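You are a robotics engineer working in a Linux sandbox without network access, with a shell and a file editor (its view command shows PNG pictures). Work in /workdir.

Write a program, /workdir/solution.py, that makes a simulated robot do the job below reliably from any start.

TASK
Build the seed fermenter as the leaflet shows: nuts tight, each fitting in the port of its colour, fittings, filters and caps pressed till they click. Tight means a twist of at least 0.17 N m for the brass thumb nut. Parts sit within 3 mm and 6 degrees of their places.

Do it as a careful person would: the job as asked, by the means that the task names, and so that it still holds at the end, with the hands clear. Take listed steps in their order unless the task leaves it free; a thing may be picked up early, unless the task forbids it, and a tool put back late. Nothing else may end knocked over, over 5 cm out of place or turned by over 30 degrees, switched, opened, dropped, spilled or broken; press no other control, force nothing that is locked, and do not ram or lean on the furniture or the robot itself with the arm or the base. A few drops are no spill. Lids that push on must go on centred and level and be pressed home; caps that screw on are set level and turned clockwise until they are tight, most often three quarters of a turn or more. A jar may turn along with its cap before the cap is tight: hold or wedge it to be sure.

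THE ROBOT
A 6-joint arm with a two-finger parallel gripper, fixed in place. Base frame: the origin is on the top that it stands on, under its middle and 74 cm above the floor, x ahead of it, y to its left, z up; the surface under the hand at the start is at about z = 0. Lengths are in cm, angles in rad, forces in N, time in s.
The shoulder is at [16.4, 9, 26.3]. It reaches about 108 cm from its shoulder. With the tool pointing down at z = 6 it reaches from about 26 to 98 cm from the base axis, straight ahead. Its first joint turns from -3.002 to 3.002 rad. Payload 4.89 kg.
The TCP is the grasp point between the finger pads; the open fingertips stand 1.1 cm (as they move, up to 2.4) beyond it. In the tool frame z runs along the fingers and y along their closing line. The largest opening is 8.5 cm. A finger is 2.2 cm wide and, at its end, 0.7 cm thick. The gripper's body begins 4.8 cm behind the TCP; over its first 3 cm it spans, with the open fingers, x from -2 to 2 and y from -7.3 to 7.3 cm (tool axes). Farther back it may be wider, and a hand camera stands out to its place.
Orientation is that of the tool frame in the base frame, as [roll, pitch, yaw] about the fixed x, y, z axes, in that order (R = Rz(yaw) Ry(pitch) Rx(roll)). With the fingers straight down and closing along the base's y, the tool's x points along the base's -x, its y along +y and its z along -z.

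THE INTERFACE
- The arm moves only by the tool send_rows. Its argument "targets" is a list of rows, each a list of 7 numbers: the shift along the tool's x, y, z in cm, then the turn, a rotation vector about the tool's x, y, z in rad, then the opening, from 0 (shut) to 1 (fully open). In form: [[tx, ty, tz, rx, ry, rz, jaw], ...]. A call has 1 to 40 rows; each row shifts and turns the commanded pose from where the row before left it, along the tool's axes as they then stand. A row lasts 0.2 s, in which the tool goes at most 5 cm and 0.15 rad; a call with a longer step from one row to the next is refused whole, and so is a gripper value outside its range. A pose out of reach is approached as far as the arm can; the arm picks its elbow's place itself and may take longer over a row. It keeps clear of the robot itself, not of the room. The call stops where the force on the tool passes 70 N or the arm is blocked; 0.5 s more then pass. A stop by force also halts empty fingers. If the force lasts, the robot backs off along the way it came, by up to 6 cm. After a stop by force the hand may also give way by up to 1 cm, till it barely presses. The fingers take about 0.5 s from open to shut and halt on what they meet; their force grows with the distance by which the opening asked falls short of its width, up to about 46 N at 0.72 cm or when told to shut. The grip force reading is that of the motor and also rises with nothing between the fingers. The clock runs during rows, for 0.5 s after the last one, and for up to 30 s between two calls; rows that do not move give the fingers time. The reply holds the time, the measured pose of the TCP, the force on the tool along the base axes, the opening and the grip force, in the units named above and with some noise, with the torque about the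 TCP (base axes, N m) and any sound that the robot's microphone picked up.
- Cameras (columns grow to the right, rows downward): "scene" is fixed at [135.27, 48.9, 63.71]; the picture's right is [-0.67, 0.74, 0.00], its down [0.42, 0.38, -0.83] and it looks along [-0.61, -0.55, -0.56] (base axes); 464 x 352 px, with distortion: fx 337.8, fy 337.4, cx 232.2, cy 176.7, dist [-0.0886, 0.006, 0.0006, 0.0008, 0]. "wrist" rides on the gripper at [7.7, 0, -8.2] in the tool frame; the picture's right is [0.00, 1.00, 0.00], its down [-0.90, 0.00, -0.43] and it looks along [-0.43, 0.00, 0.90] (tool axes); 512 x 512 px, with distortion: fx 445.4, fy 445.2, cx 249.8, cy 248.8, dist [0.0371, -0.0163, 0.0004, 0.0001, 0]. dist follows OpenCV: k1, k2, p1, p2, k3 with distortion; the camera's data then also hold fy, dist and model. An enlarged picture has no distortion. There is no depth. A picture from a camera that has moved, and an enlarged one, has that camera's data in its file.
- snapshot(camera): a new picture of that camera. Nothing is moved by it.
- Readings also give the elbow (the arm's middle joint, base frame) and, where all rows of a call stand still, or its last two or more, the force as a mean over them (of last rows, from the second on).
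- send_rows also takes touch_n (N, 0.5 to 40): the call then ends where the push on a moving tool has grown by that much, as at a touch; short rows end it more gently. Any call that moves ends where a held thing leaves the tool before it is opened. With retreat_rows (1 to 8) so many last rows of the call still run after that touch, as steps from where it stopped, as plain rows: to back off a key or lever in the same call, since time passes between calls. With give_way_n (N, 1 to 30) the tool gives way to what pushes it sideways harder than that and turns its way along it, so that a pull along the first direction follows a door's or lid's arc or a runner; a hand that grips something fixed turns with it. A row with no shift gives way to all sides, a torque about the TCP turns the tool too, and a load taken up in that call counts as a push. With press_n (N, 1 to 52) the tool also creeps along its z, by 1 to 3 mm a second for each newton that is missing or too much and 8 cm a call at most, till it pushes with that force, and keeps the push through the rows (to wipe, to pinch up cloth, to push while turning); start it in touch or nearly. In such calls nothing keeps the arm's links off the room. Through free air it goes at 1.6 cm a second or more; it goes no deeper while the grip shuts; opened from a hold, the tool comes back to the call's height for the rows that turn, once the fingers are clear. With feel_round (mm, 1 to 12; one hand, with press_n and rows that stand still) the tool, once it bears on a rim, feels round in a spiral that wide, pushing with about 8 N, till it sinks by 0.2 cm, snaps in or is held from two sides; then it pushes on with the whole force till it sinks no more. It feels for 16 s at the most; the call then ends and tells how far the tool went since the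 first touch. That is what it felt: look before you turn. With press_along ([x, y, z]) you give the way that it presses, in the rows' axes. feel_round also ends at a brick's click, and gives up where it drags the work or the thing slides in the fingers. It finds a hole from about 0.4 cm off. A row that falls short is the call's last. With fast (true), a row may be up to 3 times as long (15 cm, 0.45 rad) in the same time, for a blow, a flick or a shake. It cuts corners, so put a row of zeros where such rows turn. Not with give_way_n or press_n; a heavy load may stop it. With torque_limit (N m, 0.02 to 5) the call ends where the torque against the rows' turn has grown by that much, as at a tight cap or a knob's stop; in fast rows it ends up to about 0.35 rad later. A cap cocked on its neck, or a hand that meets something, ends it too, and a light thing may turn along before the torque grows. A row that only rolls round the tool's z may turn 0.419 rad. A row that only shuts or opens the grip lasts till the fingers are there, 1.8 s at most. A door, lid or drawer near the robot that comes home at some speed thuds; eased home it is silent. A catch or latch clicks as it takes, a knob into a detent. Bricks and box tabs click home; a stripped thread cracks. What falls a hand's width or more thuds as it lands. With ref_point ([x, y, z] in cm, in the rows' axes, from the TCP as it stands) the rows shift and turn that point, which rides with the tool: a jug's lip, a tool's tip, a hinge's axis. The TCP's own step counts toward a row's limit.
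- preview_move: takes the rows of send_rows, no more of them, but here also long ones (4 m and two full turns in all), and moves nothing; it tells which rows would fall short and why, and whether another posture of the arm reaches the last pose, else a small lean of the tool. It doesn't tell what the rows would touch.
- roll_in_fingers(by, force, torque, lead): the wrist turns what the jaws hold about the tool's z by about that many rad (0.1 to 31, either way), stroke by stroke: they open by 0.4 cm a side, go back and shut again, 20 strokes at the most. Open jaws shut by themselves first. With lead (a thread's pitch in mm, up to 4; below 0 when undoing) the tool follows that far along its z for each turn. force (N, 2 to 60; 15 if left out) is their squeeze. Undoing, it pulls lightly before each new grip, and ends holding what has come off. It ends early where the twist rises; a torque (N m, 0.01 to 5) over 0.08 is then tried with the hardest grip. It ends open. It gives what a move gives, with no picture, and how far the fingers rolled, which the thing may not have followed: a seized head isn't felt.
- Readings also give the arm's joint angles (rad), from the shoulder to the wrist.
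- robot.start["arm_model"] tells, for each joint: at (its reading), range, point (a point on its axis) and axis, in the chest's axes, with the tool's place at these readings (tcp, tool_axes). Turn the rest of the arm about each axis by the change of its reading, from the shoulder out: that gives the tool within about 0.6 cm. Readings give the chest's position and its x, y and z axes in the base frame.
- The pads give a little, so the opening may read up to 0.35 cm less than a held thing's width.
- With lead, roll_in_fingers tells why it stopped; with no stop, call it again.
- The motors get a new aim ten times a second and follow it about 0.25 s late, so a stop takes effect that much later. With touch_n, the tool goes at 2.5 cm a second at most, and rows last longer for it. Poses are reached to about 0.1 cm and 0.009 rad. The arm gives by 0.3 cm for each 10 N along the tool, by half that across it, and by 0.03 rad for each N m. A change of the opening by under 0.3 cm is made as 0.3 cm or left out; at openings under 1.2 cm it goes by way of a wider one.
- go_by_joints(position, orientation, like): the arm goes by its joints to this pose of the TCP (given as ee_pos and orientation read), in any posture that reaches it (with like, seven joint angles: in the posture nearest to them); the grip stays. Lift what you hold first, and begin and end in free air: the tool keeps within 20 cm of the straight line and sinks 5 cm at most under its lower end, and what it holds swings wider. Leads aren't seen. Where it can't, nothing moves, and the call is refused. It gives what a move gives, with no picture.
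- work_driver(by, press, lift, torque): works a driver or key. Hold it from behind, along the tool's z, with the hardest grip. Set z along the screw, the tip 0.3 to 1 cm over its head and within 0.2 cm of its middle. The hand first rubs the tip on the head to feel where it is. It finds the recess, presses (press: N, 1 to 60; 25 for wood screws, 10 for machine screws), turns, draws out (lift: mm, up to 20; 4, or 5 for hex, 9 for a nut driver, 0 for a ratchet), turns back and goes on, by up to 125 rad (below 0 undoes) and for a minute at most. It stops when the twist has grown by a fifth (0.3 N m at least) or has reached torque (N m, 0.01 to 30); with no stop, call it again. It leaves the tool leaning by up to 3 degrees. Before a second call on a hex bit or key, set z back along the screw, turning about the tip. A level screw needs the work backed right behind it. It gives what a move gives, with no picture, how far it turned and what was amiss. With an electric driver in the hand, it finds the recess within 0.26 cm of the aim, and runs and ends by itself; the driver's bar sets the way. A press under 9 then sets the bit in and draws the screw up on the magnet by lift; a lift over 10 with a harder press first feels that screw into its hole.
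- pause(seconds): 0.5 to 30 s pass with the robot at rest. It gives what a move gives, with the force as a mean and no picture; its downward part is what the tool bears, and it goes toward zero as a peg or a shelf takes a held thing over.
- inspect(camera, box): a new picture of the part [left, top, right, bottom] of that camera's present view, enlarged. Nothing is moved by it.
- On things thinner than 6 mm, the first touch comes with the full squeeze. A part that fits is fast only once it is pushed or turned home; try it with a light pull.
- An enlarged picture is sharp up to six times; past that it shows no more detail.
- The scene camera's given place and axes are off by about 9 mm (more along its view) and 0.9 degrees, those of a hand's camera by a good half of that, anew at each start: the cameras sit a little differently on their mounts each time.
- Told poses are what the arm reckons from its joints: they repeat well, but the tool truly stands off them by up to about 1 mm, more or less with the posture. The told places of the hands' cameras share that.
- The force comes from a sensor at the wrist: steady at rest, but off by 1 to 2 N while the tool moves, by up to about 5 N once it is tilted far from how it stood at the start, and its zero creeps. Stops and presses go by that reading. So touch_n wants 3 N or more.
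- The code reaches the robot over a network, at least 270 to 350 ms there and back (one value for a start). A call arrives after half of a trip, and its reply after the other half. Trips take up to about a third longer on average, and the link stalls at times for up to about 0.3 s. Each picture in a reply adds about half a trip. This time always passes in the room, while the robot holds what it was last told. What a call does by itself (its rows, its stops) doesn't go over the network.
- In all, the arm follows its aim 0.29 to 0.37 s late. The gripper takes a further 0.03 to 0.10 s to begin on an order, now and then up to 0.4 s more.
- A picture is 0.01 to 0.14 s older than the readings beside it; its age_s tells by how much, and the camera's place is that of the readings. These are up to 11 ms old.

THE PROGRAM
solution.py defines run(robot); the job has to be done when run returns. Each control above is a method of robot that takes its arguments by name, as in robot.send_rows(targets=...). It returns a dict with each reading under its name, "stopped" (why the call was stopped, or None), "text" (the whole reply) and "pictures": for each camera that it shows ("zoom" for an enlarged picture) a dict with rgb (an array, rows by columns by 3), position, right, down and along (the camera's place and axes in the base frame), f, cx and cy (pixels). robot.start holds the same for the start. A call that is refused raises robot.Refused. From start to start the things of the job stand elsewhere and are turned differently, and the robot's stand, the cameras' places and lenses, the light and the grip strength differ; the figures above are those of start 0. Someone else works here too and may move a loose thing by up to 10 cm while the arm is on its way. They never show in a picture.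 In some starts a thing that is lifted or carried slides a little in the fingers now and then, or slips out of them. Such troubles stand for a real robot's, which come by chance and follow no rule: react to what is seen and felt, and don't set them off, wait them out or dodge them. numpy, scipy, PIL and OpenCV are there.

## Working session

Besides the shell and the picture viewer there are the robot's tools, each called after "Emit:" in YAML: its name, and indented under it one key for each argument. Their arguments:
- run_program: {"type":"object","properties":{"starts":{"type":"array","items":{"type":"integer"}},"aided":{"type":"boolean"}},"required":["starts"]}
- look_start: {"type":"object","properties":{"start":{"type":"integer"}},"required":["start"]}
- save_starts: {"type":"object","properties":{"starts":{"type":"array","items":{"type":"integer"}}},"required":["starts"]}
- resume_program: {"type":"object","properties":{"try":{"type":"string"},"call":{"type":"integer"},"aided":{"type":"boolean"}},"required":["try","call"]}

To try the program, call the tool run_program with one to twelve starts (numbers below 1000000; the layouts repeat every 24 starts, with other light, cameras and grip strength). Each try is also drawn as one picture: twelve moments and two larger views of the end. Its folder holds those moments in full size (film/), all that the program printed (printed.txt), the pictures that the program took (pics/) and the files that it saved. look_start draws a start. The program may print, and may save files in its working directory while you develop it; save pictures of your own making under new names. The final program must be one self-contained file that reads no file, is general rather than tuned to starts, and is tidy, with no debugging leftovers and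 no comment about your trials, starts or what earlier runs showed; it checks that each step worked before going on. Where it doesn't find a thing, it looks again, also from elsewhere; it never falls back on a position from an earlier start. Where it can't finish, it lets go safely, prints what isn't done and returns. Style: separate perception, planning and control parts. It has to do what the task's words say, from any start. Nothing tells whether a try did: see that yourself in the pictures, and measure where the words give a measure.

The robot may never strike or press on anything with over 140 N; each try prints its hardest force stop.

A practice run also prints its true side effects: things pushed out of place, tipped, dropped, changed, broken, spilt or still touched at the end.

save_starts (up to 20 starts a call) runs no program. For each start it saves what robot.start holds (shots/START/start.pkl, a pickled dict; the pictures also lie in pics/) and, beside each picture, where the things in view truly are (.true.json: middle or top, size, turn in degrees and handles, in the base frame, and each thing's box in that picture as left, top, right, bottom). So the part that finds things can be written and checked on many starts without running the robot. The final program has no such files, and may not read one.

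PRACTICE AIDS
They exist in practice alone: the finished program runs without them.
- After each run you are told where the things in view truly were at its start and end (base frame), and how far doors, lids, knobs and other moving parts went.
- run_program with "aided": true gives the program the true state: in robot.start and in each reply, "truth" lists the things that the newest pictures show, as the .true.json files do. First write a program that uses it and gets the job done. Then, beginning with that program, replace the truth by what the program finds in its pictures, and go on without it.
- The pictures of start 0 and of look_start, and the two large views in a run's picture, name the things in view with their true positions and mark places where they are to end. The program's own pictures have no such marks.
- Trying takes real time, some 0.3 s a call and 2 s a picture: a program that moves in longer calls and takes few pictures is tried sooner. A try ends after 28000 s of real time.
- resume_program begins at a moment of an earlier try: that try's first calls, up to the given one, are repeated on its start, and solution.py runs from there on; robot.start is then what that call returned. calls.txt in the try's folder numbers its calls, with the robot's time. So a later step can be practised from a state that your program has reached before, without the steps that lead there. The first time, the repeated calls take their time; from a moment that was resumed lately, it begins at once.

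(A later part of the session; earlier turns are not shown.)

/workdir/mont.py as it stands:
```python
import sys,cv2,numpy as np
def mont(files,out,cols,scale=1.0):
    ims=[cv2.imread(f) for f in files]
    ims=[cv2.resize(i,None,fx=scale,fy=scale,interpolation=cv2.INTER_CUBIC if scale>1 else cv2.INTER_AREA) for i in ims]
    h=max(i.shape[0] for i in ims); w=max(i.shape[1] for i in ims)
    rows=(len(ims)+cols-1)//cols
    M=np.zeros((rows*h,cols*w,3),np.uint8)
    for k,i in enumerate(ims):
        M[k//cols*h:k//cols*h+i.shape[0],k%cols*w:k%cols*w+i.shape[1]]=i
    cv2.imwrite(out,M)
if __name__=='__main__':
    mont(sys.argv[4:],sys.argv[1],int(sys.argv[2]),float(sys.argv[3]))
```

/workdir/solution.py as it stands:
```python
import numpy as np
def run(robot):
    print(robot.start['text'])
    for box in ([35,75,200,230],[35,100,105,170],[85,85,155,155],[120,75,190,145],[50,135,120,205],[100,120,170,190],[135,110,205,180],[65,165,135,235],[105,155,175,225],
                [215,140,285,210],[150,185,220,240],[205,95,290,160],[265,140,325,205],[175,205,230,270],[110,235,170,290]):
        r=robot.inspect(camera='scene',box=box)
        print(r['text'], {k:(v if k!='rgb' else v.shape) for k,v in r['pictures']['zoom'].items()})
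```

View /workdir/v/a.png

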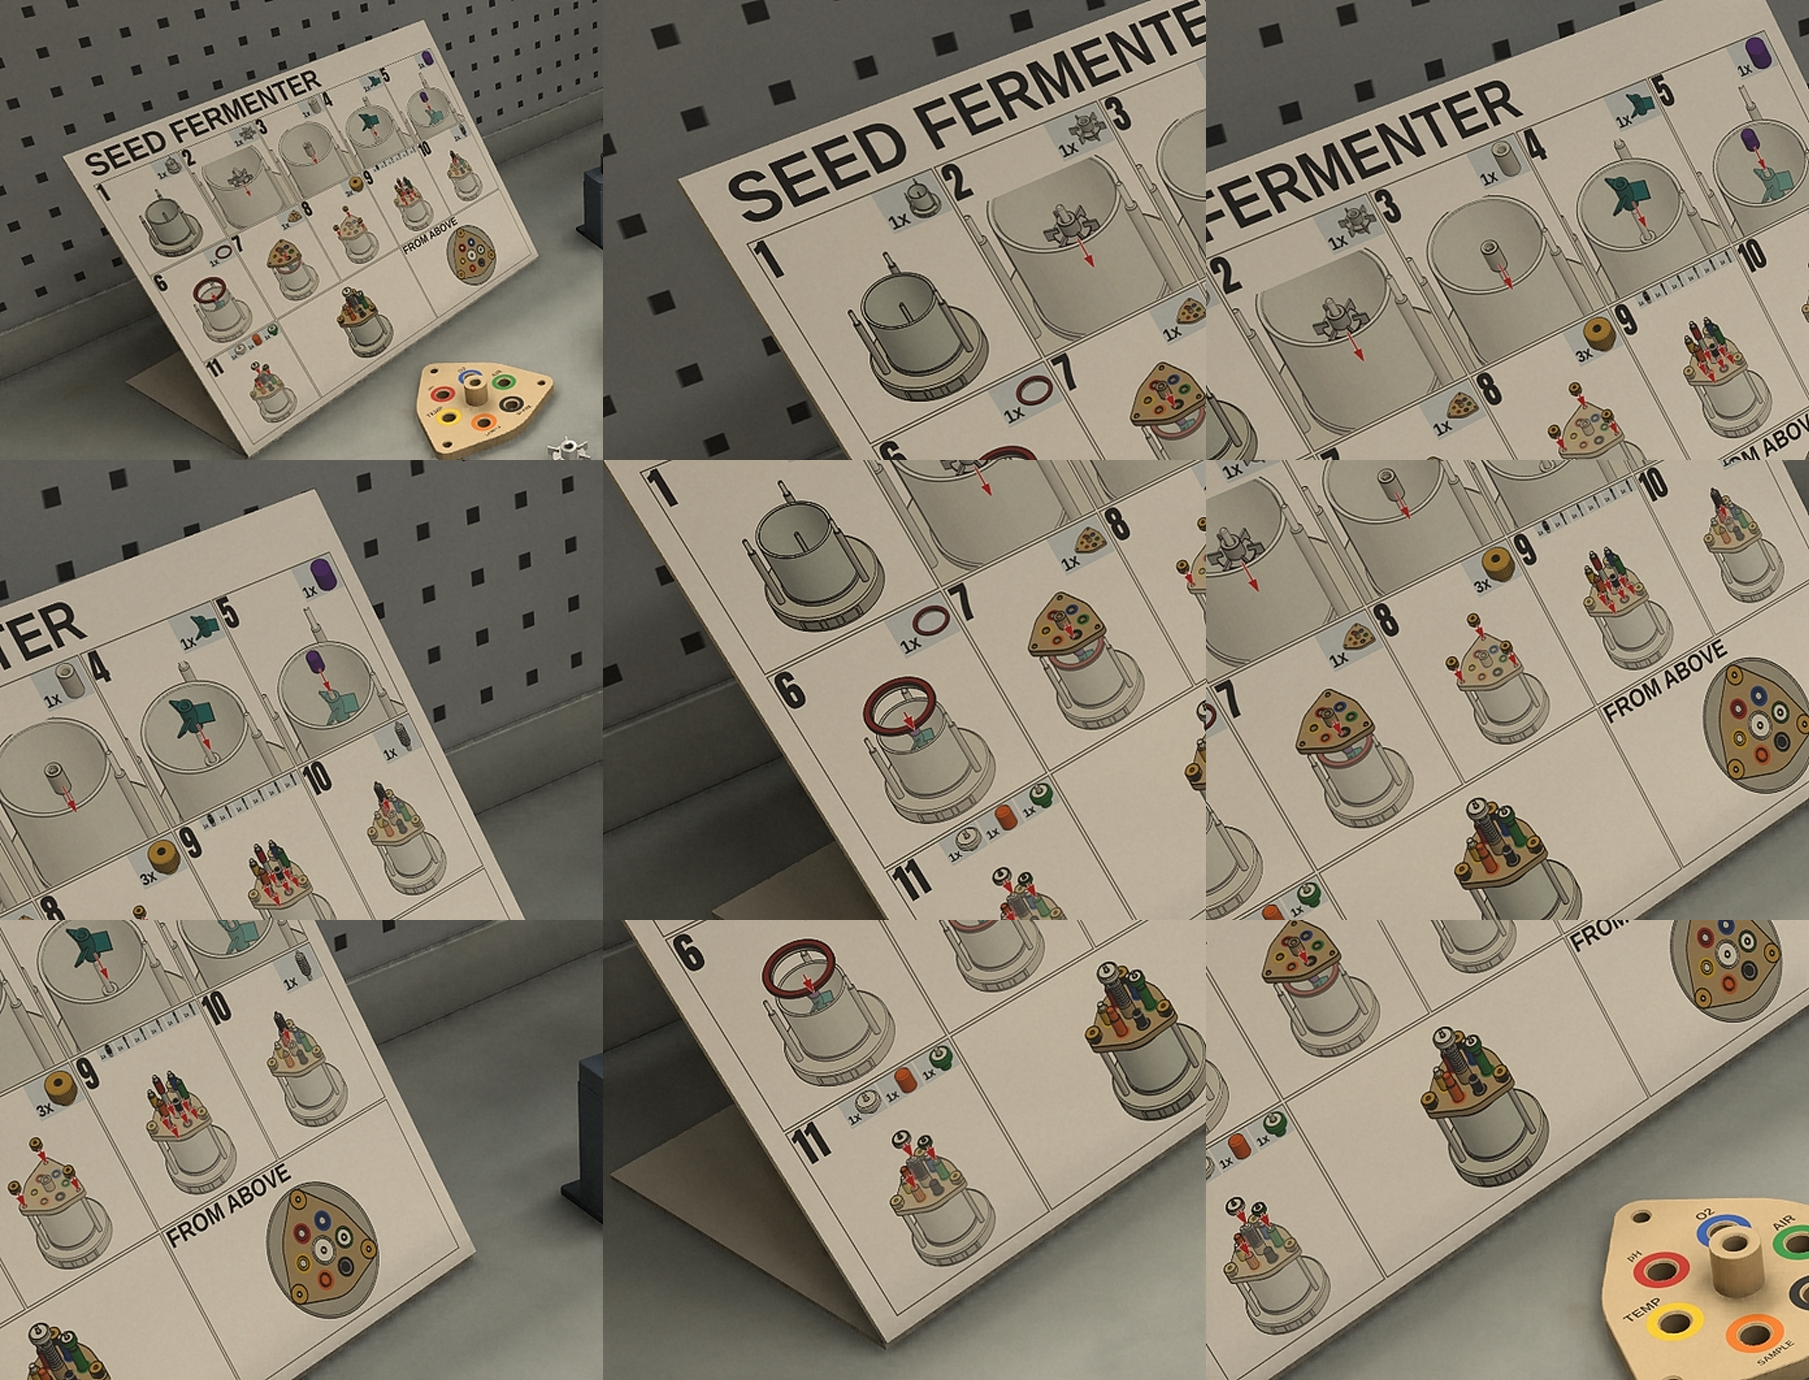

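View /workdir/runs/003_start0/film.png

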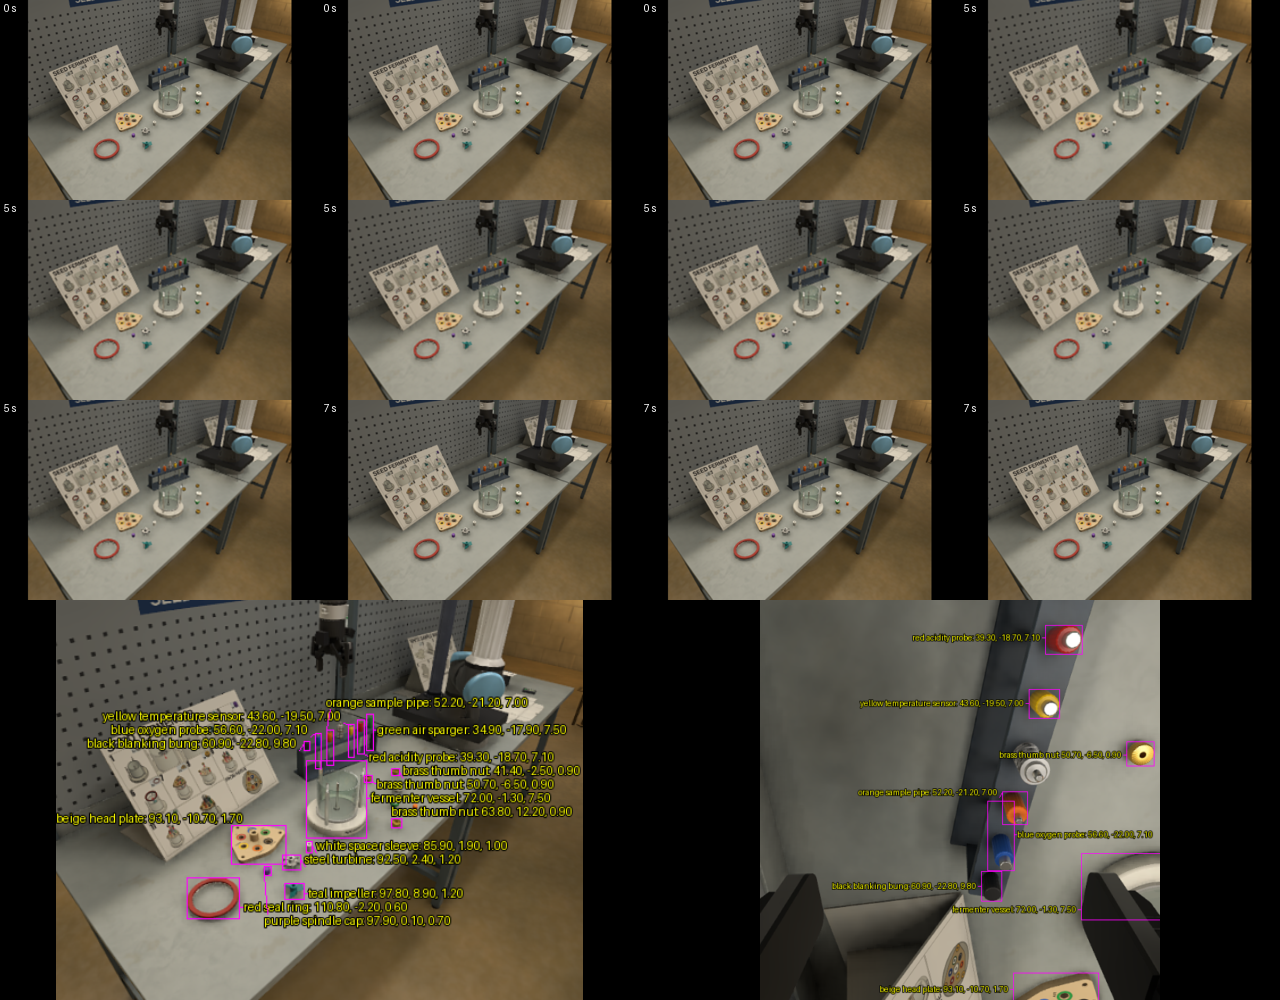

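View /workdir/v/b.png

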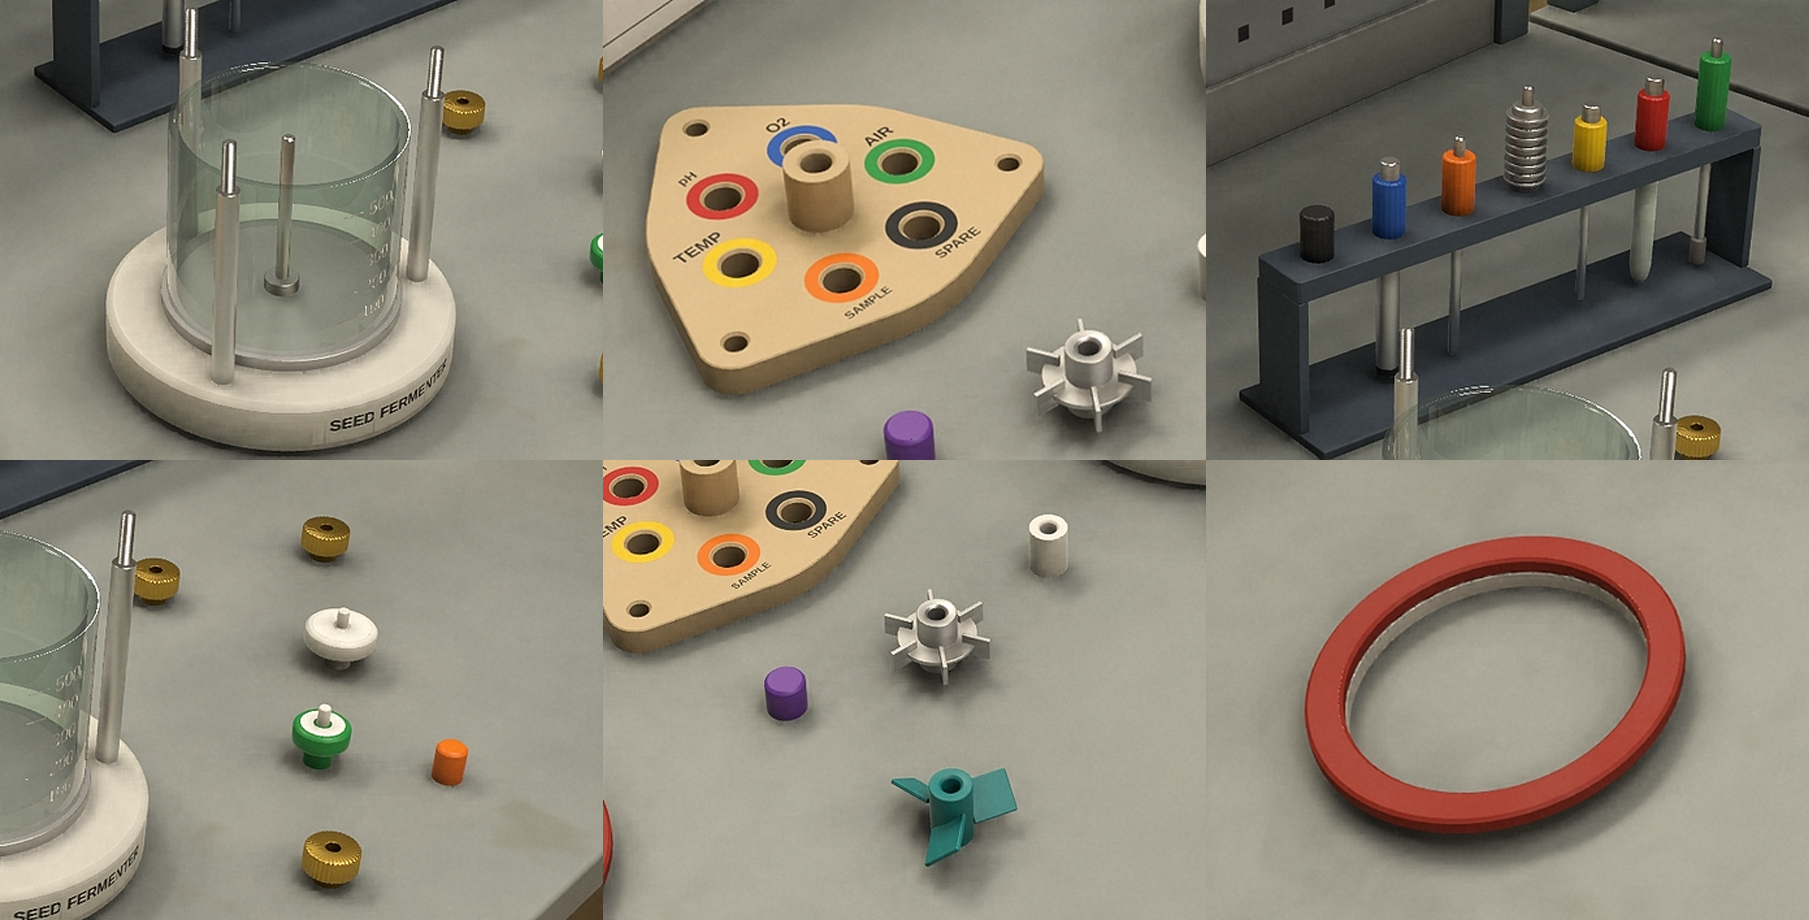

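```bash
cd /workdir
cat > base.py <<'E'
import numpy as np, cv2, time, pickle
from scipy.spatial.transform import Rotation as Rot
def rpy(o): return Rot.from_euler('xyz',o).as_matrix()
def down(yaw=0.0,tilt=0.0):
    return Rot.from_euler('z',yaw).as_matrix()@Rot.from_euler('y',-tilt).as_matrix()@np.diag([-1.,1,-1])
class Arm:
    def __init__(s,robot):
        s.robot=robot; s.jaw=1.0; s.take(robot.start)
    def take(s,r):
        s.r=r; s.p=np.array(r['ee_pos'],float); s.R=rpy(r['orientation']); return r
    def rows(s,p,R,step=4.0,turn=0.14,p0=None,R0=None):
        p0=s.p if p0 is None else p0; R0=s.R if R0 is None else R0
        d=np.array(p,float)-p0; w=Rot.from_matrix(R0.T@R).as_rotvec()
        n=int(max(1,np.ceil(np.linalg.norm(d)/step),np.ceil(np.linalg.norm(w)/turn)))
        out=[];Rc=R0
        for i in range(n):
            out.append([*(Rc.T@d/n),*(w/n),s.jaw]); Rc=Rc@Rot.from_rotvec(w/n).as_matrix()
        return [[float(x) for x in r] for r in out]
    def go(s,p,R=None,step=4.0,**kw):
        R=s.R if R is None else R
        rows=s.rows(p,R,step)
        for i in range(0,len(rows),40):
            r=s.take(s.robot.send_rows(targets=rows[i:i+40],**kw))
        return r
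    def err(s,p,R):
        return np.round(s.p-p,3),np.round(Rot.from_matrix(s.R@R.T).as_rotvec(),4)
E
cat base.py > solution.py; cat >> solution.py <<'E'
def run(robot):
    a=Arm(robot)
    t=time.time()
    for p,R in [([50,0,35],down()),([70,0,35],down()),([90,0,35],down(0,0.1)),([90,0,35],down(0,0.1)),([90,0,35],down(0,0.1)),([70,0,35],down(1.5)),([70,0,35],down(1.5)),([70,0,35],down(-1.5)),([70,0.05,35],down(-1.5)),([70,0.1,35],down(-1.5))]:
        r=a.go(p,R); print(a.err(p,R),r['t'],round(time.time()-t,2),list(r['pictures']),r['joint angles'])
    print(r['text']); print(r.keys())
    r=a.take(robot.pause(seconds=1)); print(r['text'],round(time.time()-t,2))
    r=robot.snapshot(camera='wrist'); print(r['text'],r.keys(),round(time.time()-t,2))
    r=robot.inspect(camera='wrist',box=[200,200,285,285]); print(r['text'],r.keys(),{k:(v if k!='rgb' else v.shape) for k,v in r['pictures']['zoom'].items()},round(time.time()-t,2))
    r=robot.inspect(camera='wrist',box=[0,0,512,512]); print(r['text'],{k:(v if k!='rgb' else v.shape) for k,v in r['pictures']['zoom'].items()},round(time.time()-t,2))
    r=robot.inspect(camera='wrist',box=[0,100,100,300]); print(r['text'],{k:(v if k!='rgb' else v.shape) for k,v in r['pictures']['zoom'].items()},round(time.time()-t,2))
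    a.go([70,0,35],down())
    for tilt in (0,0.4,0.6,0.8,1.0):
        p=np.array([115,0,2.]); 
        d=p-a.p; w=Rot.from_matrix(a.R.T@down(0,tilt)).as_rotvec()
        r=robot.preview_move(targets=[[*map(float,a.R.T@d),*map(float,w),1.0]]); print(tilt,r['text'],r.keys())
    import os; print(os.getcwd(),os.listdir('.'))
E
```

```text
(no output)
```

Emit:
run_program:
  starts: [0]

```text
start 0: the program ran to its end; ended at 30 s after 21 calls; force stops 0; side effects: none; picture: runs/004_start0/film.png
truly, at the start (base frame, cm): fermenter vessel middle [72.0, -1.3, 7.5], turned 172.0 degrees; steel turbine middle [92.5, 2.4, 1.2], turned 173.0 degrees; white spacer sleeve middle [85.9, 1.9, 1.0], turned -148.0 degrees; teal impeller middle [97.8, 8.9, 1.2], turned 157.0 degrees; red seal ring middle [110.8, -2.2, 0.6], turned -161.0 degrees; beige head plate middle [93.1, -10.7, 1.7], turned -179.0 degrees; purple spindle cap middle [97.9, 0.1, 0.7], turned -149.0 degrees; brass thumb nut middle [63.8, 12.2, 0.9], turned -179.0 degrees; brass thumb nut middle [50.7, -6.5, 0.9], turned -173.0 degrees; brass thumb nut middle [41.4, -2.5, 0.9], turned -144.0 degrees; red acidity probe middle [39.3, -18.7, 7.1], turned 169.0 degrees; blue oxygen probe middle [56.6, -22.0, 7.1], turned 169.0 degrees; yellow temperature sensor middle [43.6, -19.5, 7.0], turned 169.0 degrees; green air sparger middle [34.9, -17.9, 7.5], turned 169.0 degrees; orange sample pipe middle [52.2, -21.2, 7.0], turned 169.0 degrees; black blanking bung middle [60.9, -22.8, 9.8], turned 169.0 degrees
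truly, at the end (base frame, cm): fermenter vessel middle [72.0, -1.3, 7.5], turned 172.0 degrees; steel turbine middle [92.5, 2.4, 1.2], turned 173.0 degrees; white spacer sleeve middle [85.9, 1.9, 1.0], turned -148.0 degrees; teal impeller middle [97.8, 8.9, 1.2], turned 157.0 degrees; red seal ring middle [110.8, -2.2, 0.6], turned -161.0 degrees; beige head plate middle [93.1, -10.7, 1.7], turned -179.0 degrees; purple spindle cap middle [97.9, 0.1, 0.7], turned -149.0 degrees; brass thumb nut middle [63.8, 12.2, 0.9], turned -179.0 degrees; brass thumb nut middle [50.7, -6.5, 0.9], turned -173.0 degrees; brass thumb nut middle [41.4, -2.5, 0.9], turned -144.0 degrees; red acidity probe middle [39.3, -18.7, 7.1], turned 169.0 degrees; blue oxygen probe middle [56.6, -22.0, 7.1], turned 169.0 degrees; yellow temperature sensor middle [43.6, -19.5, 7.0], turned 169.0 degrees; green air sparger middle [34.9, -17.9, 7.5], turned 169.0 degrees; orange sample pipe middle [52.2, -21.2, 7.0], turned 169.0 degrees; black blanking bung middle [60.9, -22.8, 9.8], turned 169.0 degrees
ue: [0.07, 0.12, -0.01]
opening: 8.52
grip_force: 0.1
joint angles: [-0.209, 0.344, 0.0, 1.407, 1.74, 1.569, 1.286]
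elbow: [20.1, -2.31, 66.31]
chest position: [0.0, 0.0, 26.3]
chest axes: [[1.0, 0.0, 0.0], [0.0, 1.0, 0.0], [0.0, 0.0, 1.0]] 8.61
taken dict_keys(['stopped', 'text', 'taken', 'pictures']) 9.19
6.02 times; it has an f, cx and cy of its own dict_keys(['stopped', 'text', '6.02 times; it has an f, cx and cy of its own', 'pictures']) {'position': array([69.63,  7.6 , 43.18]), 'right': array([ 0.9973,  0.073 , -0.0097]), 'down': array([ 0.0701, -0.9015,  0.427 ]), 'along': array([ 0.0225, -0.4265, -0.9042]), 'f': 2682.8, 'cx': 299.7, 'cy': 293.8, 'age_s': 0.021, 'rgb': (512, 512, 3)} 9.7
1.01 times; it has an f, cx and cy of its own {'position': array([69.63,  7.6 , 43.18]), 'right': array([ 0.9973,  0.073 , -0.0097]), 'down': array([ 0.0701, -0.9015,  0.427 ]), 'along': array([ 0.0224, -0.4265, -0.9042]), 'f': 449.8, 'cx': 249.9, 'cy': 248.9, 'age_s': 0.037, 'rgb': (512, 512, 3)} 10.19
2.57 times; it has an f, cx and cy of its own {'position': array([69.63,  7.6 , 43.18]), 'right': array([ 0.9973,  0.073 , -0.0097]), 'down': array([ 0.0701, -0.9015,  0.427 ]), 'along': array([ 0.0225, -0.4265, -0.9042]), 'f': 1146.8, 'cx': 673.3, 'cy': 380.6, 'age_s': 0.029, 'rgb': (512, 512, 3)} 10.7
0 would fall short: row 1 (row 1: joint 3 at its end (1 is at the shoulder); short by 21.1 cm and 0.0 rad; no clear posture reaches the last pose from here) dict_keys(['stopped', 'text', 'would fall short', 'pictures'])
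0.4 would fall short: row 1 (row 1: joint 3 at its end (1 is at the shoulder); short by 11.4 cm and 0.087 rad; no clear posture reaches the last pose from here) dict_keys(['stopped', 'text', 'would fall short', 'pictures'])
0.6 would fall short: row 1 (row 1: joint 3 at its end (1 is at the shoulder); short by 6.9 cm and 0.07 rad; no clear posture reaches the last pose from here) dict_keys(['stopped', 'text', 'would fall short', 'pictures'])
0.8 would fall short: row 1 (row 1: joint 3 at its end (1 is at the shoulder); short by 4.0 cm and 0.052 rad; no clear posture reaches the last pose from here) dict_keys(['stopped', 'text', 'would fall short', 'pictures'])
1.0 would fall short: row 1 (row 1: joint 3 at its end (1 is at the shoulder); short by 3.0 cm and 0.052 rad; no clear posture reaches the last pose from here) dict_keys(['stopped', 'text', 'would fall short', 'pictures'])
/workdir/runs/004_start0 ['.link', 'solution.py', 'printed.txt', 'pics']
```

```bash
cd /workdir; head -32 runs/004_start0/printed.txt; ls runs/004_start0/pics; cat runs/004_start0/calls.txt | head -30 | tr '\n' ';'
```

```text
(array([ 0.04, -0.01,  0.03]), array([-0.0036, -0.002 , -0.0006])) 2.3 0.86 [] [-0.307, -0.147, 0.0, 1.953, 1.808, 1.574, -0.307]
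(array([-0.05, -0.01, -0.08]), array([0.0036, 0.002 , 0.0004])) 4.3 1.55 [] [-0.213, 0.337, 0.0, 1.419, 1.754, 1.569, -0.213]
(array([-0.03,  0.02,  0.06]), array([ 0.0016, -0.    , -0.0004])) 6.5 2.38 [] [-0.166, 0.833, 0.0, 0.653, 1.585, 1.553, -0.164]
(array([-0.03,  0.01,  0.06]), array([ 0.0016, -0.001 , -0.0004])) 7.7 2.92 [] [-0.166, 0.831, 0.0, 0.658, 1.588, 1.552, -0.164]
(array([ 0.05, -0.05, -0.07]), array([ 0.0016, -0.001 , -0.0004])) 8.9 3.36 [] [-0.166, 0.834, 0.0, 0.656, 1.588, 1.552, -0.166]
(array([-0.03, -0.03,  0.09]), array([-0.005 , -0.0002,  0.0016])) 12.1 4.49 [] [-0.209, 0.337, 0.0, 1.417, 1.754, 1.576, -1.71]
(array([ 0.04,  0.04, -0.09]), array([-0.0049,  0.0019, -0.0004])) 13.3 5.05 [] [-0.208, 0.34, 0.0, 1.415, 1.754, 1.576, -1.707]
(array([ 0.02,  0.07, -0.08]), array([ 0.0013, -0.0035,  0.0014])) 18.7 7.01 [] [-0.211, 0.337, 0.0, 1.421, 1.759, 1.567, 1.288]
(array([-0.05, -0.04,  0.04]), array([ 0.0023, -0.0034,  0.0024])) 19.9 7.57 [] [-0.213, 0.335, 0.0, 1.422, 1.758, 1.567, 1.285]
(array([ 0.05, -0.04,  0.  ]), array([0.0034, 0.0089, 0.0024])) 21.0 7.99 [] [-0.209, 0.344, 0.0, 1.407, 1.74, 1.571, 1.286]
t: 21.0
ee_pos: [70.05, 0.06, 35.0]
orientation: [-3.133, -0.004, 1.644]
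force: [0.9, -0.4, -0.1]
ft_torque: [0.06, 0.14, -0.01]
opening: 8.52
grip_force: 0.2
joint angles: [-0.209, 0.344, 0.0, 1.407, 1.74, 1.571, 1.286]
elbow: [20.1, -2.31, 66.31]
joints allow a turn about the tool's z of: [1.745, -4.363]
chest position: [0.0, 0.0, 26.3]
chest axes: [[1.0, 0.0, 0.0], [0.0, 1.0, 0.0], [0.0, 0.0, 1.0]]
dict_keys(['stopped', 'text', 't', 'ee_pos', 'orientation', 'force', 'ft_torque', 'opening', 'grip_force', 'joint angles', 'elbow', "joints allow a turn about the tool's z of", 'chest position', 'chest axes', 'pictures'])
t: 22.8
ee_pos: [70.05, 0.06, 35.02]
orientation: [-3.133, -0.004, 1.644]
force: [0.8, -0.5, -0.1]
mean force: [0.74, -0.5, -0.11]
ft_torque: [0.07, 0.12, -0.01]
opening: 8.52
grip_force: 0.1
joint angles: [-0.209, 0.344, 0.0, 1.407, 1.74, 1.569, 1.286]
000_scene.json
000_scene.png
000_wrist.json
000_wrist.png
015_wrist.json
015_wrist.png
016_zoom.json
016_zoom.png
017_zoom.json
017_zoom.png
019_zoom.json
019_zoom.png
1 2.3 s send_rows;2 4.3 s send_rows;3 6.5 s send_rows;4 7.7 s send_rows;5 8.9 s send_rows;6 12.1 s send_rows;7 13.3 s send_rows;8 18.7 s send_rows;9 19.9 s send_rows;10 21.0 s send_rows;11 22.8 s pause;12 23.1 s snapshot;13 23.6 s inspect;14 24.0 s inspect;15 24.5 s inspect;16 27.9 s send_rows;17 28.2 s preview_move;18 28.4 s preview_move;19 28.8 s preview_move;20 29.1 s preview_move;21 29.4 s preview_move;
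```

```bash
cd /workdir; cat base.py > solution.py; cat >> solution.py <<'E'
def run(robot):
    a=Arm(robot)
    cp,cR=a.p.copy(),a.R.copy()
    def go(p,R,tag='',step=4.0,extra=0):
        nonlocal cp,cR
        rows=a.rows(p,R,step,p0=cp,R0=cR)+[[0,0,0,0,0,0,1.0]]*extra
        r=a.take(robot.send_rows(targets=rows)); cp,cR=np.array(p,float),R
        e=a.err(p,R)
        print(tag,np.round(p,2),(e[0]*10).round(1),(e[1]*1000).round(0),r['joint angles'])
    R=down()
    go([70,0,25],R,'big')
    for i in range(3): go([70,0,25],R,'zero')
    for i in range(1,9): go([70+0.02*i,0,25],R,'x.02')
    for i in range(1,7): go([70.16,0.05*i,25],R,'y.05')
    for i in range(1,6): go([70.16,0.3,25-0.5*i],R,'z.5')
    for i in range(3):
        go([70,0,30],R,'up'); go([70,0,22],R,'dn')
    for i in range(2):
        go([70,0,30],R,'up',0.5,3); go([70,0,22],R,'dn',0.5,3)
E
```

```text
(no output)
```

Emit:
run_program:
  starts: [0]

```text
start 0: the program ran to its end; ended at 57 s after 33 calls; force stops 0; side effects: none; picture: runs/005_start0/film.png
truly, at the start (base frame, cm): fermenter vessel middle [72.0, -1.3, 7.5], turned 172.0 degrees; steel turbine middle [92.5, 2.4, 1.2], turned 173.0 degrees; white spacer sleeve middle [85.9, 1.9, 1.0], turned -148.0 degrees; teal impeller middle [97.8, 8.9, 1.2], turned 157.0 degrees; red seal ring middle [110.8, -2.2, 0.6], turned -161.0 degrees; beige head plate middle [93.1, -10.7, 1.7], turned -179.0 degrees; purple spindle cap middle [97.9, 0.1, 0.7], turned -149.0 degrees; brass thumb nut middle [63.8, 12.2, 0.9], turned -179.0 degrees; brass thumb nut middle [50.7, -6.5, 0.9], turned -173.0 degrees; brass thumb nut middle [41.4, -2.5, 0.9], turned -144.0 degrees; red acidity probe middle [39.3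, -18.7, 7.1], turned 169.0 degrees; blue oxygen probe middle [56.6, -22.0, 7.1], turned 169.0 degrees; yellow temperature sensor middle [43.6, -19.5, 7.0], turned 169.0 degrees; green air sparger middle [34.9, -17.9, 7.5], turned 169.0 degrees; orange sample pipe middle [52.2, -21.2, 7.0], turned 169.0 degrees; black blanking bung middle [60.9, -22.8, 9.8], turned 169.0 degrees
truly, at the end (base frame, cm): fermenter vessel middle [72.0, -1.3, 7.5], turned 172.0 degrees; steel turbine middle [92.5, 2.4, 1.2], turned 173.0 degrees; white spacer sleeve middle [85.9, 1.9, 1.0], turned -148.0 degrees; teal impeller middle [97.8, 8.9, 1.2], turned 157.0 degrees; red seal ring middle [110.8, -2.2, 0.6], turned -161.0 degrees; beige head plate middle [93.1, -10.7, 1.7], turned -179.0 degrees; purple spindle cap middle [97.9, 0.1, 0.7], turned -149.0 degrees; brass thumb nut middle [63.8, 12.2, 0.9], turned -179.0 degrees; brass thumb nut middle [50.7, -6.5, 0.9], turned -173.0 degrees; brass thumb nut middle [41.4, -2.5, 0.9], turned -144.0 degrees; red acidity probe middle [39.3, -18.7, 7.1], turned 169.0 degrees; blue oxygen probe middle [56.6, -22.0, 7.1], turned 169.0 degrees; yellow temperature sensor middle [43.6, -19.5, 7.0], turned 169.0 degrees; orange sample pipe middle [52.2, -21.2, 7.0], turned 169.0 degrees; black blanking bung middle [60.9, -22.8, 9.8], turned 169.0 degrees; green inlet filter middle [56.9, 7.2, 1.5], turned -153.0 degrees
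] [-0. -2. -1.] [-0.211, 0.407, 0.0, 1.587, 1.995, 1.571, -0.211]
x.02 [70.12  0.   25.  ] [-0.3  0.4  0.4] [-0. -2. -1.] [-0.209, 0.408, 0.0, 1.585, 1.995, 1.571, -0.211]
x.02 [70.14  0.   25.  ] [-0.5  0.4  0.4] [-0. -2. -1.] [-0.209, 0.408, 0.0, 1.585, 1.995, 1.571, -0.211]
x.02 [70.16  0.   25.  ] [-0.7  0.4  0.4] [-0. -2. -1.] [-0.209, 0.408, 0.0, 1.585, 1.995, 1.571, -0.211]
y.05 [7.016e+01 5.000e-02 2.500e+01] [-0.7 -0.1  0.4] [-0. -2. -1.] [-0.209, 0.408, 0.0, 1.585, 1.995, 1.571, -0.211]
y.05 [70.16  0.1  25.  ] [-0.5  0.5  0.2] [-0. -2. -1.] [-0.208, 0.408, 0.0, 1.585, 1.995, 1.571, -0.209]
y.05 [70.16  0.15 25.  ] [-0.6 -0.2  0.2] [-0. -2. -1.] [-0.208, 0.408, 0.0, 1.585, 1.995, 1.571, -0.209]
y.05 [70.16  0.2  25.  ] [-0.4  0.7  0.2] [-0. -2. -1.] [-0.206, 0.408, 0.0, 1.585, 1.995, 1.571, -0.208]
y.05 [70.16  0.25 25.  ] [-0.4 -0.1  0.2] [-0. -2. -1.] [-0.206, 0.408, 0.0, 1.585, 1.995, 1.571, -0.208]
y.05 [70.16  0.3  25.  ] [-0.4  0.6  0.2] [-0. -2. -1.] [-0.204, 0.41, 0.0, 1.585, 1.995, 1.571, -0.206]
z.5 [70.16  0.3  24.5 ] [-0.5  0.4  0.3] [-0. -2. -1.] [-0.206, 0.414, 0.0, 1.592, 2.005, 1.571, -0.206]
z.5 [70.16  0.3  24.  ] [-0.3  0.6  0.7] [-0. -2. -1.] [-0.206, 0.419, 0.0, 1.597, 2.018, 1.571, -0.206]
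z.5 [70.16  0.3  23.5 ] [-0.4  0.3  0.5] [-0. -2. -1.] [-0.206, 0.424, 0.0, 1.604, 2.03, 1.571, -0.206]
z.5 [70.16  0.3  23.  ] [-0.4  0.7 -0.1] [-0.  0. -1.] [-0.206, 0.429, 0.0, 1.611, 2.04, 1.571, -0.206]
z.5 [70.16  0.3  22.5 ] [-0.4  0.5 -0.1] [-0. -2. -1.] [-0.206, 0.436, 0.0, 1.616, 2.053, 1.571, -0.206]
up [70  0 30] [-1.   0.3  0.8] [-0. -2. -1.] [-0.211, 0.361, 0.0, 1.515, 1.88, 1.571, -0.211]
dn [70  0 22] [-0.6  0.3  0.5] [-0.  0. -1.] [-0.211, 0.436, 0.0, 1.627, 2.065, 1.571, -0.211]
up [70  0 30] [-0.6  0.7  0.2] [-2. -2. -1.] [-0.209, 0.363, 0.0, 1.515, 1.88, 1.571, -0.211]
dn [70  0 22] [-0.2  0.6  0.7] [-0.  0. -1.] [-0.209, 0.438, 0.0, 1.625, 2.063, 1.571, -0.211]
up [70  0 30] [-0.3  0.4  0.7] [-2. -2. -1.] [-0.209, 0.363, 0.0, 1.513, 1.88, 1.571, -0.211]
dn [70  0 22] [-0.4  0.4  0.2] [-0.  0. -1.] [-0.211, 0.438, 0.0, 1.627, 2.065, 1.571, -0.211]
up [70  0 30] [-0.4  0.5  0.2] [-0. -2. -1.] [-0.211, 0.363, 0.0, 1.513, 1.878, 1.571, -0.211]
dn [70  0 22] [-0.4  0.4  0.5] [-0. -2. -1.] [-0.209, 0.436, 0.0, 1.627, 2.066, 1.571, -0.211]
up [70  0 30] [-0.7  0.5 -0.1] [-0. -2. -1.] [-0.209, 0.363, 0.0, 1.515, 1.88, 1.571, -0.211]
dn [70  0 22] [-0.1  0.3  0.1] [-0. -2. -1.] [-0.211, 0.438, 0.0, 1.627, 2.066, 1.571, -0.211]
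```

```bash
cd /workdir; cat $(ls -d runs/* | tail -1)/printed.txt
```

```text
big [70  0 25] [-0.1  0.5  0.1] [-2.  0. -1.] [-0.209, 0.407, 0.0, 1.588, 1.995, 1.573, -0.211]
zero [70  0 25] [-0.2  0.3  0.1] [-0. -2. -1.] [-0.209, 0.407, 0.0, 1.588, 1.997, 1.571, -0.211]
zero [70  0 25] [-0.2  0.3  0.2] [-0. -2. -1.] [-0.209, 0.405, 0.0, 1.588, 1.997, 1.571, -0.211]
zero [70  0 25] [-0.2  0.3  0.2] [-0. -2. -1.] [-0.209, 0.405, 0.0, 1.588, 1.997, 1.571, -0.211]
x.02 [70.02  0.   25.  ] [-0.4  0.3  0.2] [-0. -2. -1.] [-0.209, 0.405, 0.0, 1.588, 1.997, 1.571, -0.211]
x.02 [70.04  0.   25.  ] [-0.6  0.3  0.1] [-0. -2. -1.] [-0.209, 0.405, 0.0, 1.588, 1.997, 1.571, -0.211]
x.02 [70.06  0.   25.  ] [-0.8  0.3  0.1] [-0. -2. -1.] [-0.209, 0.405, 0.0, 1.588, 1.997, 1.571, -0.211]
x.02 [70.08  0.   25.  ] [-0.3 -0.3  0.3] [-0. -2. -1.] [-0.211, 0.407, 0.0, 1.587, 1.995, 1.571, -0.211]
x.02 [70.1  0.  25. ] [-0.5 -0.4  0.3] [-0. -2. -1.] [-0.211, 0.407, 0.0, 1.587, 1.995, 1.571, -0.211]
x.02 [70.12  0.   25.  ] [-0.3  0.4  0.4] [-0. -2. -1.] [-0.209, 0.408, 0.0, 1.585, 1.995, 1.571, -0.211]
x.02 [70.14  0.   25.  ] [-0.5  0.4  0.4] [-0. -2. -1.] [-0.209, 0.408, 0.0, 1.585, 1.995, 1.571, -0.211]
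x.02 [70.16  0.   25.  ] [-0.7  0.4  0.4] [-0. -2. -1.] [-0.209, 0.408, 0.0, 1.585, 1.995, 1.571, -0.211]
y.05 [7.016e+01 5.000e-02 2.500e+01] [-0.7 -0.1  0.4] [-0. -2. -1.] [-0.209, 0.408, 0.0, 1.585, 1.995, 1.571, -0.211]
y.05 [70.16  0.1  25.  ] [-0.5  0.5  0.2] [-0. -2. -1.] [-0.208, 0.408, 0.0, 1.585, 1.995, 1.571, -0.209]
y.05 [70.16  0.15 25.  ] [-0.6 -0.2  0.2] [-0. -2. -1.] [-0.208, 0.408, 0.0, 1.585, 1.995, 1.571, -0.209]
y.05 [70.16  0.2  25.  ] [-0.4  0.7  0.2] [-0. -2. -1.] [-0.206, 0.408, 0.0, 1.585, 1.995, 1.571, -0.208]
y.05 [70.16  0.25 25.  ] [-0.4 -0.1  0.2] [-0. -2. -1.] [-0.206, 0.408, 0.0, 1.585, 1.995, 1.571, -0.208]
y.05 [70.16  0.3  25.  ] [-0.4  0.6  0.2] [-0. -2. -1.] [-0.204, 0.41, 0.0, 1.585, 1.995, 1.571, -0.206]
z.5 [70.16  0.3  24.5 ] [-0.5  0.4  0.3] [-0. -2. -1.] [-0.206, 0.414, 0.0, 1.592, 2.005, 1.571, -0.206]
z.5 [70.16  0.3  24.  ] [-0.3  0.6  0.7] [-0. -2. -1.] [-0.206, 0.419, 0.0, 1.597, 2.018, 1.571, -0.206]
z.5 [70.16  0.3  23.5 ] [-0.4  0.3  0.5] [-0. -2. -1.] [-0.206, 0.424, 0.0, 1.604, 2.03, 1.571, -0.206]
z.5 [70.16  0.3  23.  ] [-0.4  0.7 -0.1] [-0.  0. -1.] [-0.206, 0.429, 0.0, 1.611, 2.04, 1.571, -0.206]
z.5 [70.16  0.3  22.5 ] [-0.4  0.5 -0.1] [-0. -2. -1.] [-0.206, 0.436, 0.0, 1.616, 2.053, 1.571, -0.206]
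up [70  0 30] [-1.   0.3  0.8] [-0. -2. -1.] [-0.211, 0.361, 0.0, 1.515, 1.88, 1.571, -0.211]
dn [70  0 22] [-0.6  0.3  0.5] [-0.  0. -1.] [-0.211, 0.436, 0.0, 1.627, 2.065, 1.571, -0.211]
up [70  0 30] [-0.6  0.7  0.2] [-2. -2. -1.] [-0.209, 0.363, 0.0, 1.515, 1.88, 1.571, -0.211]
dn [70  0 22] [-0.2  0.6  0.7] [-0.  0. -1.] [-0.209, 0.438, 0.0, 1.625, 2.063, 1.571, -0.211]
up [70  0 30] [-0.3  0.4  0.7] [-2. -2. -1.] [-0.209, 0.363, 0.0, 1.513, 1.88, 1.571, -0.211]
dn [70  0 22] [-0.4  0.4  0.2] [-0.  0. -1.] [-0.211, 0.438, 0.0, 1.627, 2.065, 1.571, -0.211]
up [70  0 30] [-0.4  0.5  0.2] [-0. -2. -1.] [-0.211, 0.363, 0.0, 1.513, 1.878, 1.571, -0.211]
dn [70  0 22] [-0.4  0.4  0.5] [-0. -2. -1.] [-0.209, 0.436, 0.0, 1.627, 2.066, 1.571, -0.211]
up [70  0 30] [-0.7  0.5 -0.1] [-0. -2. -1.] [-0.209, 0.363, 0.0, 1.515, 1.88, 1.571, -0.211]
dn [70  0 22] [-0.1  0.3  0.1] [-0. -2. -1.] [-0.211, 0.438, 0.0, 1.627, 2.066, 1.571, -0.211]
```

```bash
cd /workdir; cat > base.py <<'E'
import numpy as np, cv2, time, pickle
from scipy.spatial.transform import Rotation as Rot
LOG=open('log.txt','a')
def log(*a): print(*a,file=LOG,flush=True)
def rpy(o): return Rot.from_euler('xyz',o).as_matrix()
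def down(yaw=0.0,tilt=0.0):
    return Rot.from_euler('z',yaw).as_matrix()@Rot.from_euler('y',-tilt).as_matrix()@np.diag([-1.,1,-1])
CAMP=np.array([7.7,0,-8.2]); CAMR=np.array([[0,1,0],[-0.9026,0,-0.4305],[-0.4305,0,0.9026]]).T
class Arm:
    def __init__(s,robot):
        s.robot=robot; s.jaw=1.0; s.take(robot.start); s.cp,s.cR=s.p.copy(),s.R.copy(); s.shots=[]
    def take(s,r):
        s.r=r; s.p=np.array(r['ee_pos'],float); s.R=rpy(r['orientation']); return r
    def rows(s,p,R,step=4.0,turn=0.14):
        p0,R0=s.cp,s.cR
        d=np.array(p,float)-p0; w=Rot.from_matrix(R0.T@R).as_rotvec()
        n=int(max(1,np.ceil(np.linalg.norm(d)/step),np.ceil(np.linalg.norm(w)/turn)))
        out=[];Rc=R0
        for i in range(n):
            out.append([*(Rc.T@d/n),*(w/n),s.jaw]); Rc=Rc@Rot.from_rotvec(w/n).as_matrix()
        return [[float(x) for x in r] for r in out]
    def go(s,p,R=None,step=4.0,**kw):
        R=s.cR if R is None else R
        rows=s.rows(p,R,step)
        for i in range(0,len(rows),40):
            r=s.take(s.robot.send_rows(targets=rows[i:i+40],**kw))
        s.cp,s.cR=np.array(p,float),R
        return r
    def err(s,p,R):
        return np.round(s.p-p,3),np.round(Rot.from_matrix(s.R@R.T).as_rotvec(),4)
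    def pix(s,P):
        q=CAMR.T@(s.R.T@(np.array(P)-s.p)-CAMP); return np.array([249.8+445.4*q[0]/q[2],248.8+445.2*q[1]/q[2]]),q[2]
    def keep(s,pic,tag,**k):
        d=dict(pic); d.update(tag=tag,p=s.p.copy(),R=s.R.copy(),q=s.r['joint angles'],cp=s.cp.copy(),cR=s.cR.copy(),opening=s.r['opening'],**k); s.shots.append(d); return d
    def zoom(s,P,rad,tag=''):
        u,z=s.pix(P); h=max(43,445*rad/z); h=min(h,255)
        u=np.clip(u,h,511-h)
        r=s.robot.inspect(camera='wrist',box=[int(u[0]-h),int(u[1]-h),int(u[0]+h),int(u[1]+h)])
        return s.keep(r['pictures']['zoom'],tag,P=np.array(P))
    def snap(s,tag=''):
        return s.keep(s.robot.snapshot(camera='wrist')['pictures']['wrist'],tag)
    def save(s): pickle.dump(s.shots,open('shots.pkl','wb'))
E
cat base.py > solution.py; cat >> solution.py <<'E'
def run(robot):
    a=Arm(robot); R=down(); N=[63.8,12.2,1.7]
    a.go([60,12.2,25],R); a.go([62,12.2,10],R)
    for i in range(4): a.zoom(N,1.8,'same')
    for i in range(14): a.go([62,12.2+0.02*i,10],R); a.zoom(N,1.8,'y')
    for i in range(14): a.go([62+0.02*i,12.46,10],R); a.zoom(N,1.8,'x')
    a.save()
E
```

```text
(no output)
```

Emit:
run_program:
  starts: [0]

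```text
start 0: the program ran to its end; ended at 53 s after 62 calls; force stops 0; side effects: none; picture: runs/006_start0/film.png
truly, at the start (base frame, cm): fermenter vessel middle [72.0, -1.3, 7.5], turned 172.0 degrees; steel turbine middle [92.5, 2.4, 1.2], turned 173.0 degrees; white spacer sleeve middle [85.9, 1.9, 1.0], turned -148.0 degrees; teal impeller middle [97.8, 8.9, 1.2], turned 157.0 degrees; red seal ring middle [110.8, -2.2, 0.6], turned -161.0 degrees; beige head plate middle [93.1, -10.7, 1.7], turned -179.0 degrees; purple spindle cap middle [97.9, 0.1, 0.7], turned -149.0 degrees; brass thumb nut middle [63.8, 12.2, 0.9], turned -179.0 degrees; brass thumb nut middle [50.7, -6.5, 0.9], turned -173.0 degrees; brass thumb nut middle [41.4, -2.5, 0.9], turned -144.0 degrees; red acidity probe middle [39.3, -18.7, 7.1], turned 169.0 degrees; blue oxygen probe middle [56.6, -22.0, 7.1], turned 169.0 degrees; yellow temperature sensor middle [43.6, -19.5, 7.0], turned 169.0 degrees; green air sparger middle [34.9, -17.9, 7.5], turned 169.0 degrees; orange sample pipe middle [52.2, -21.2, 7.0], turned 169.0 degrees; black blanking bung middle [60.9, -22.8, 9.8], turned 169.0 degrees
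truly, at the end (base frame, cm): fermenter vessel middle [72.0, -1.3, 7.5], turned 172.0 degrees; steel turbine middle [92.5, 2.4, 1.2], turned 173.0 degrees; white spacer sleeve middle [85.9, 1.9, 1.0], turned -148.0 degrees; teal impeller middle [97.8, 8.9, 1.2], turned 157.0 degrees; red seal ring middle [110.8, -2.2, 0.6], turned -161.0 degrees; beige head plate middle [93.1, -10.7, 1.7], turned -179.0 degrees; purple spindle cap middle [97.9, 0.1, 0.7], turned -149.0 degrees; brass thumb nut middle [63.8, 12.2, 0.9], turned -179.0 degrees; brass thumb nut middle [50.7, -6.5, 0.9], turned -173.0 degrees; red acidity probe middle [39.3, -18.7, 7.1], turned 169.0 degrees; blue oxygen probe middle [56.6, -22.0, 7.1], turned 169.0 degrees; yellow temperature sensor middle [43.6, -19.5, 7.0], turned 169.0 degrees; green air sparger middle [34.9, -17.9, 7.5], turned 169.0 degrees; orange sample pipe middle [52.2, -21.2, 7.0], turned 169.0 degrees; black blanking bung middle [60.9, -22.8, 9.8], turned 169.0 degrees; green inlet filter middle [56.9, 7.2, 1.5], turned -153.0 degrees
```

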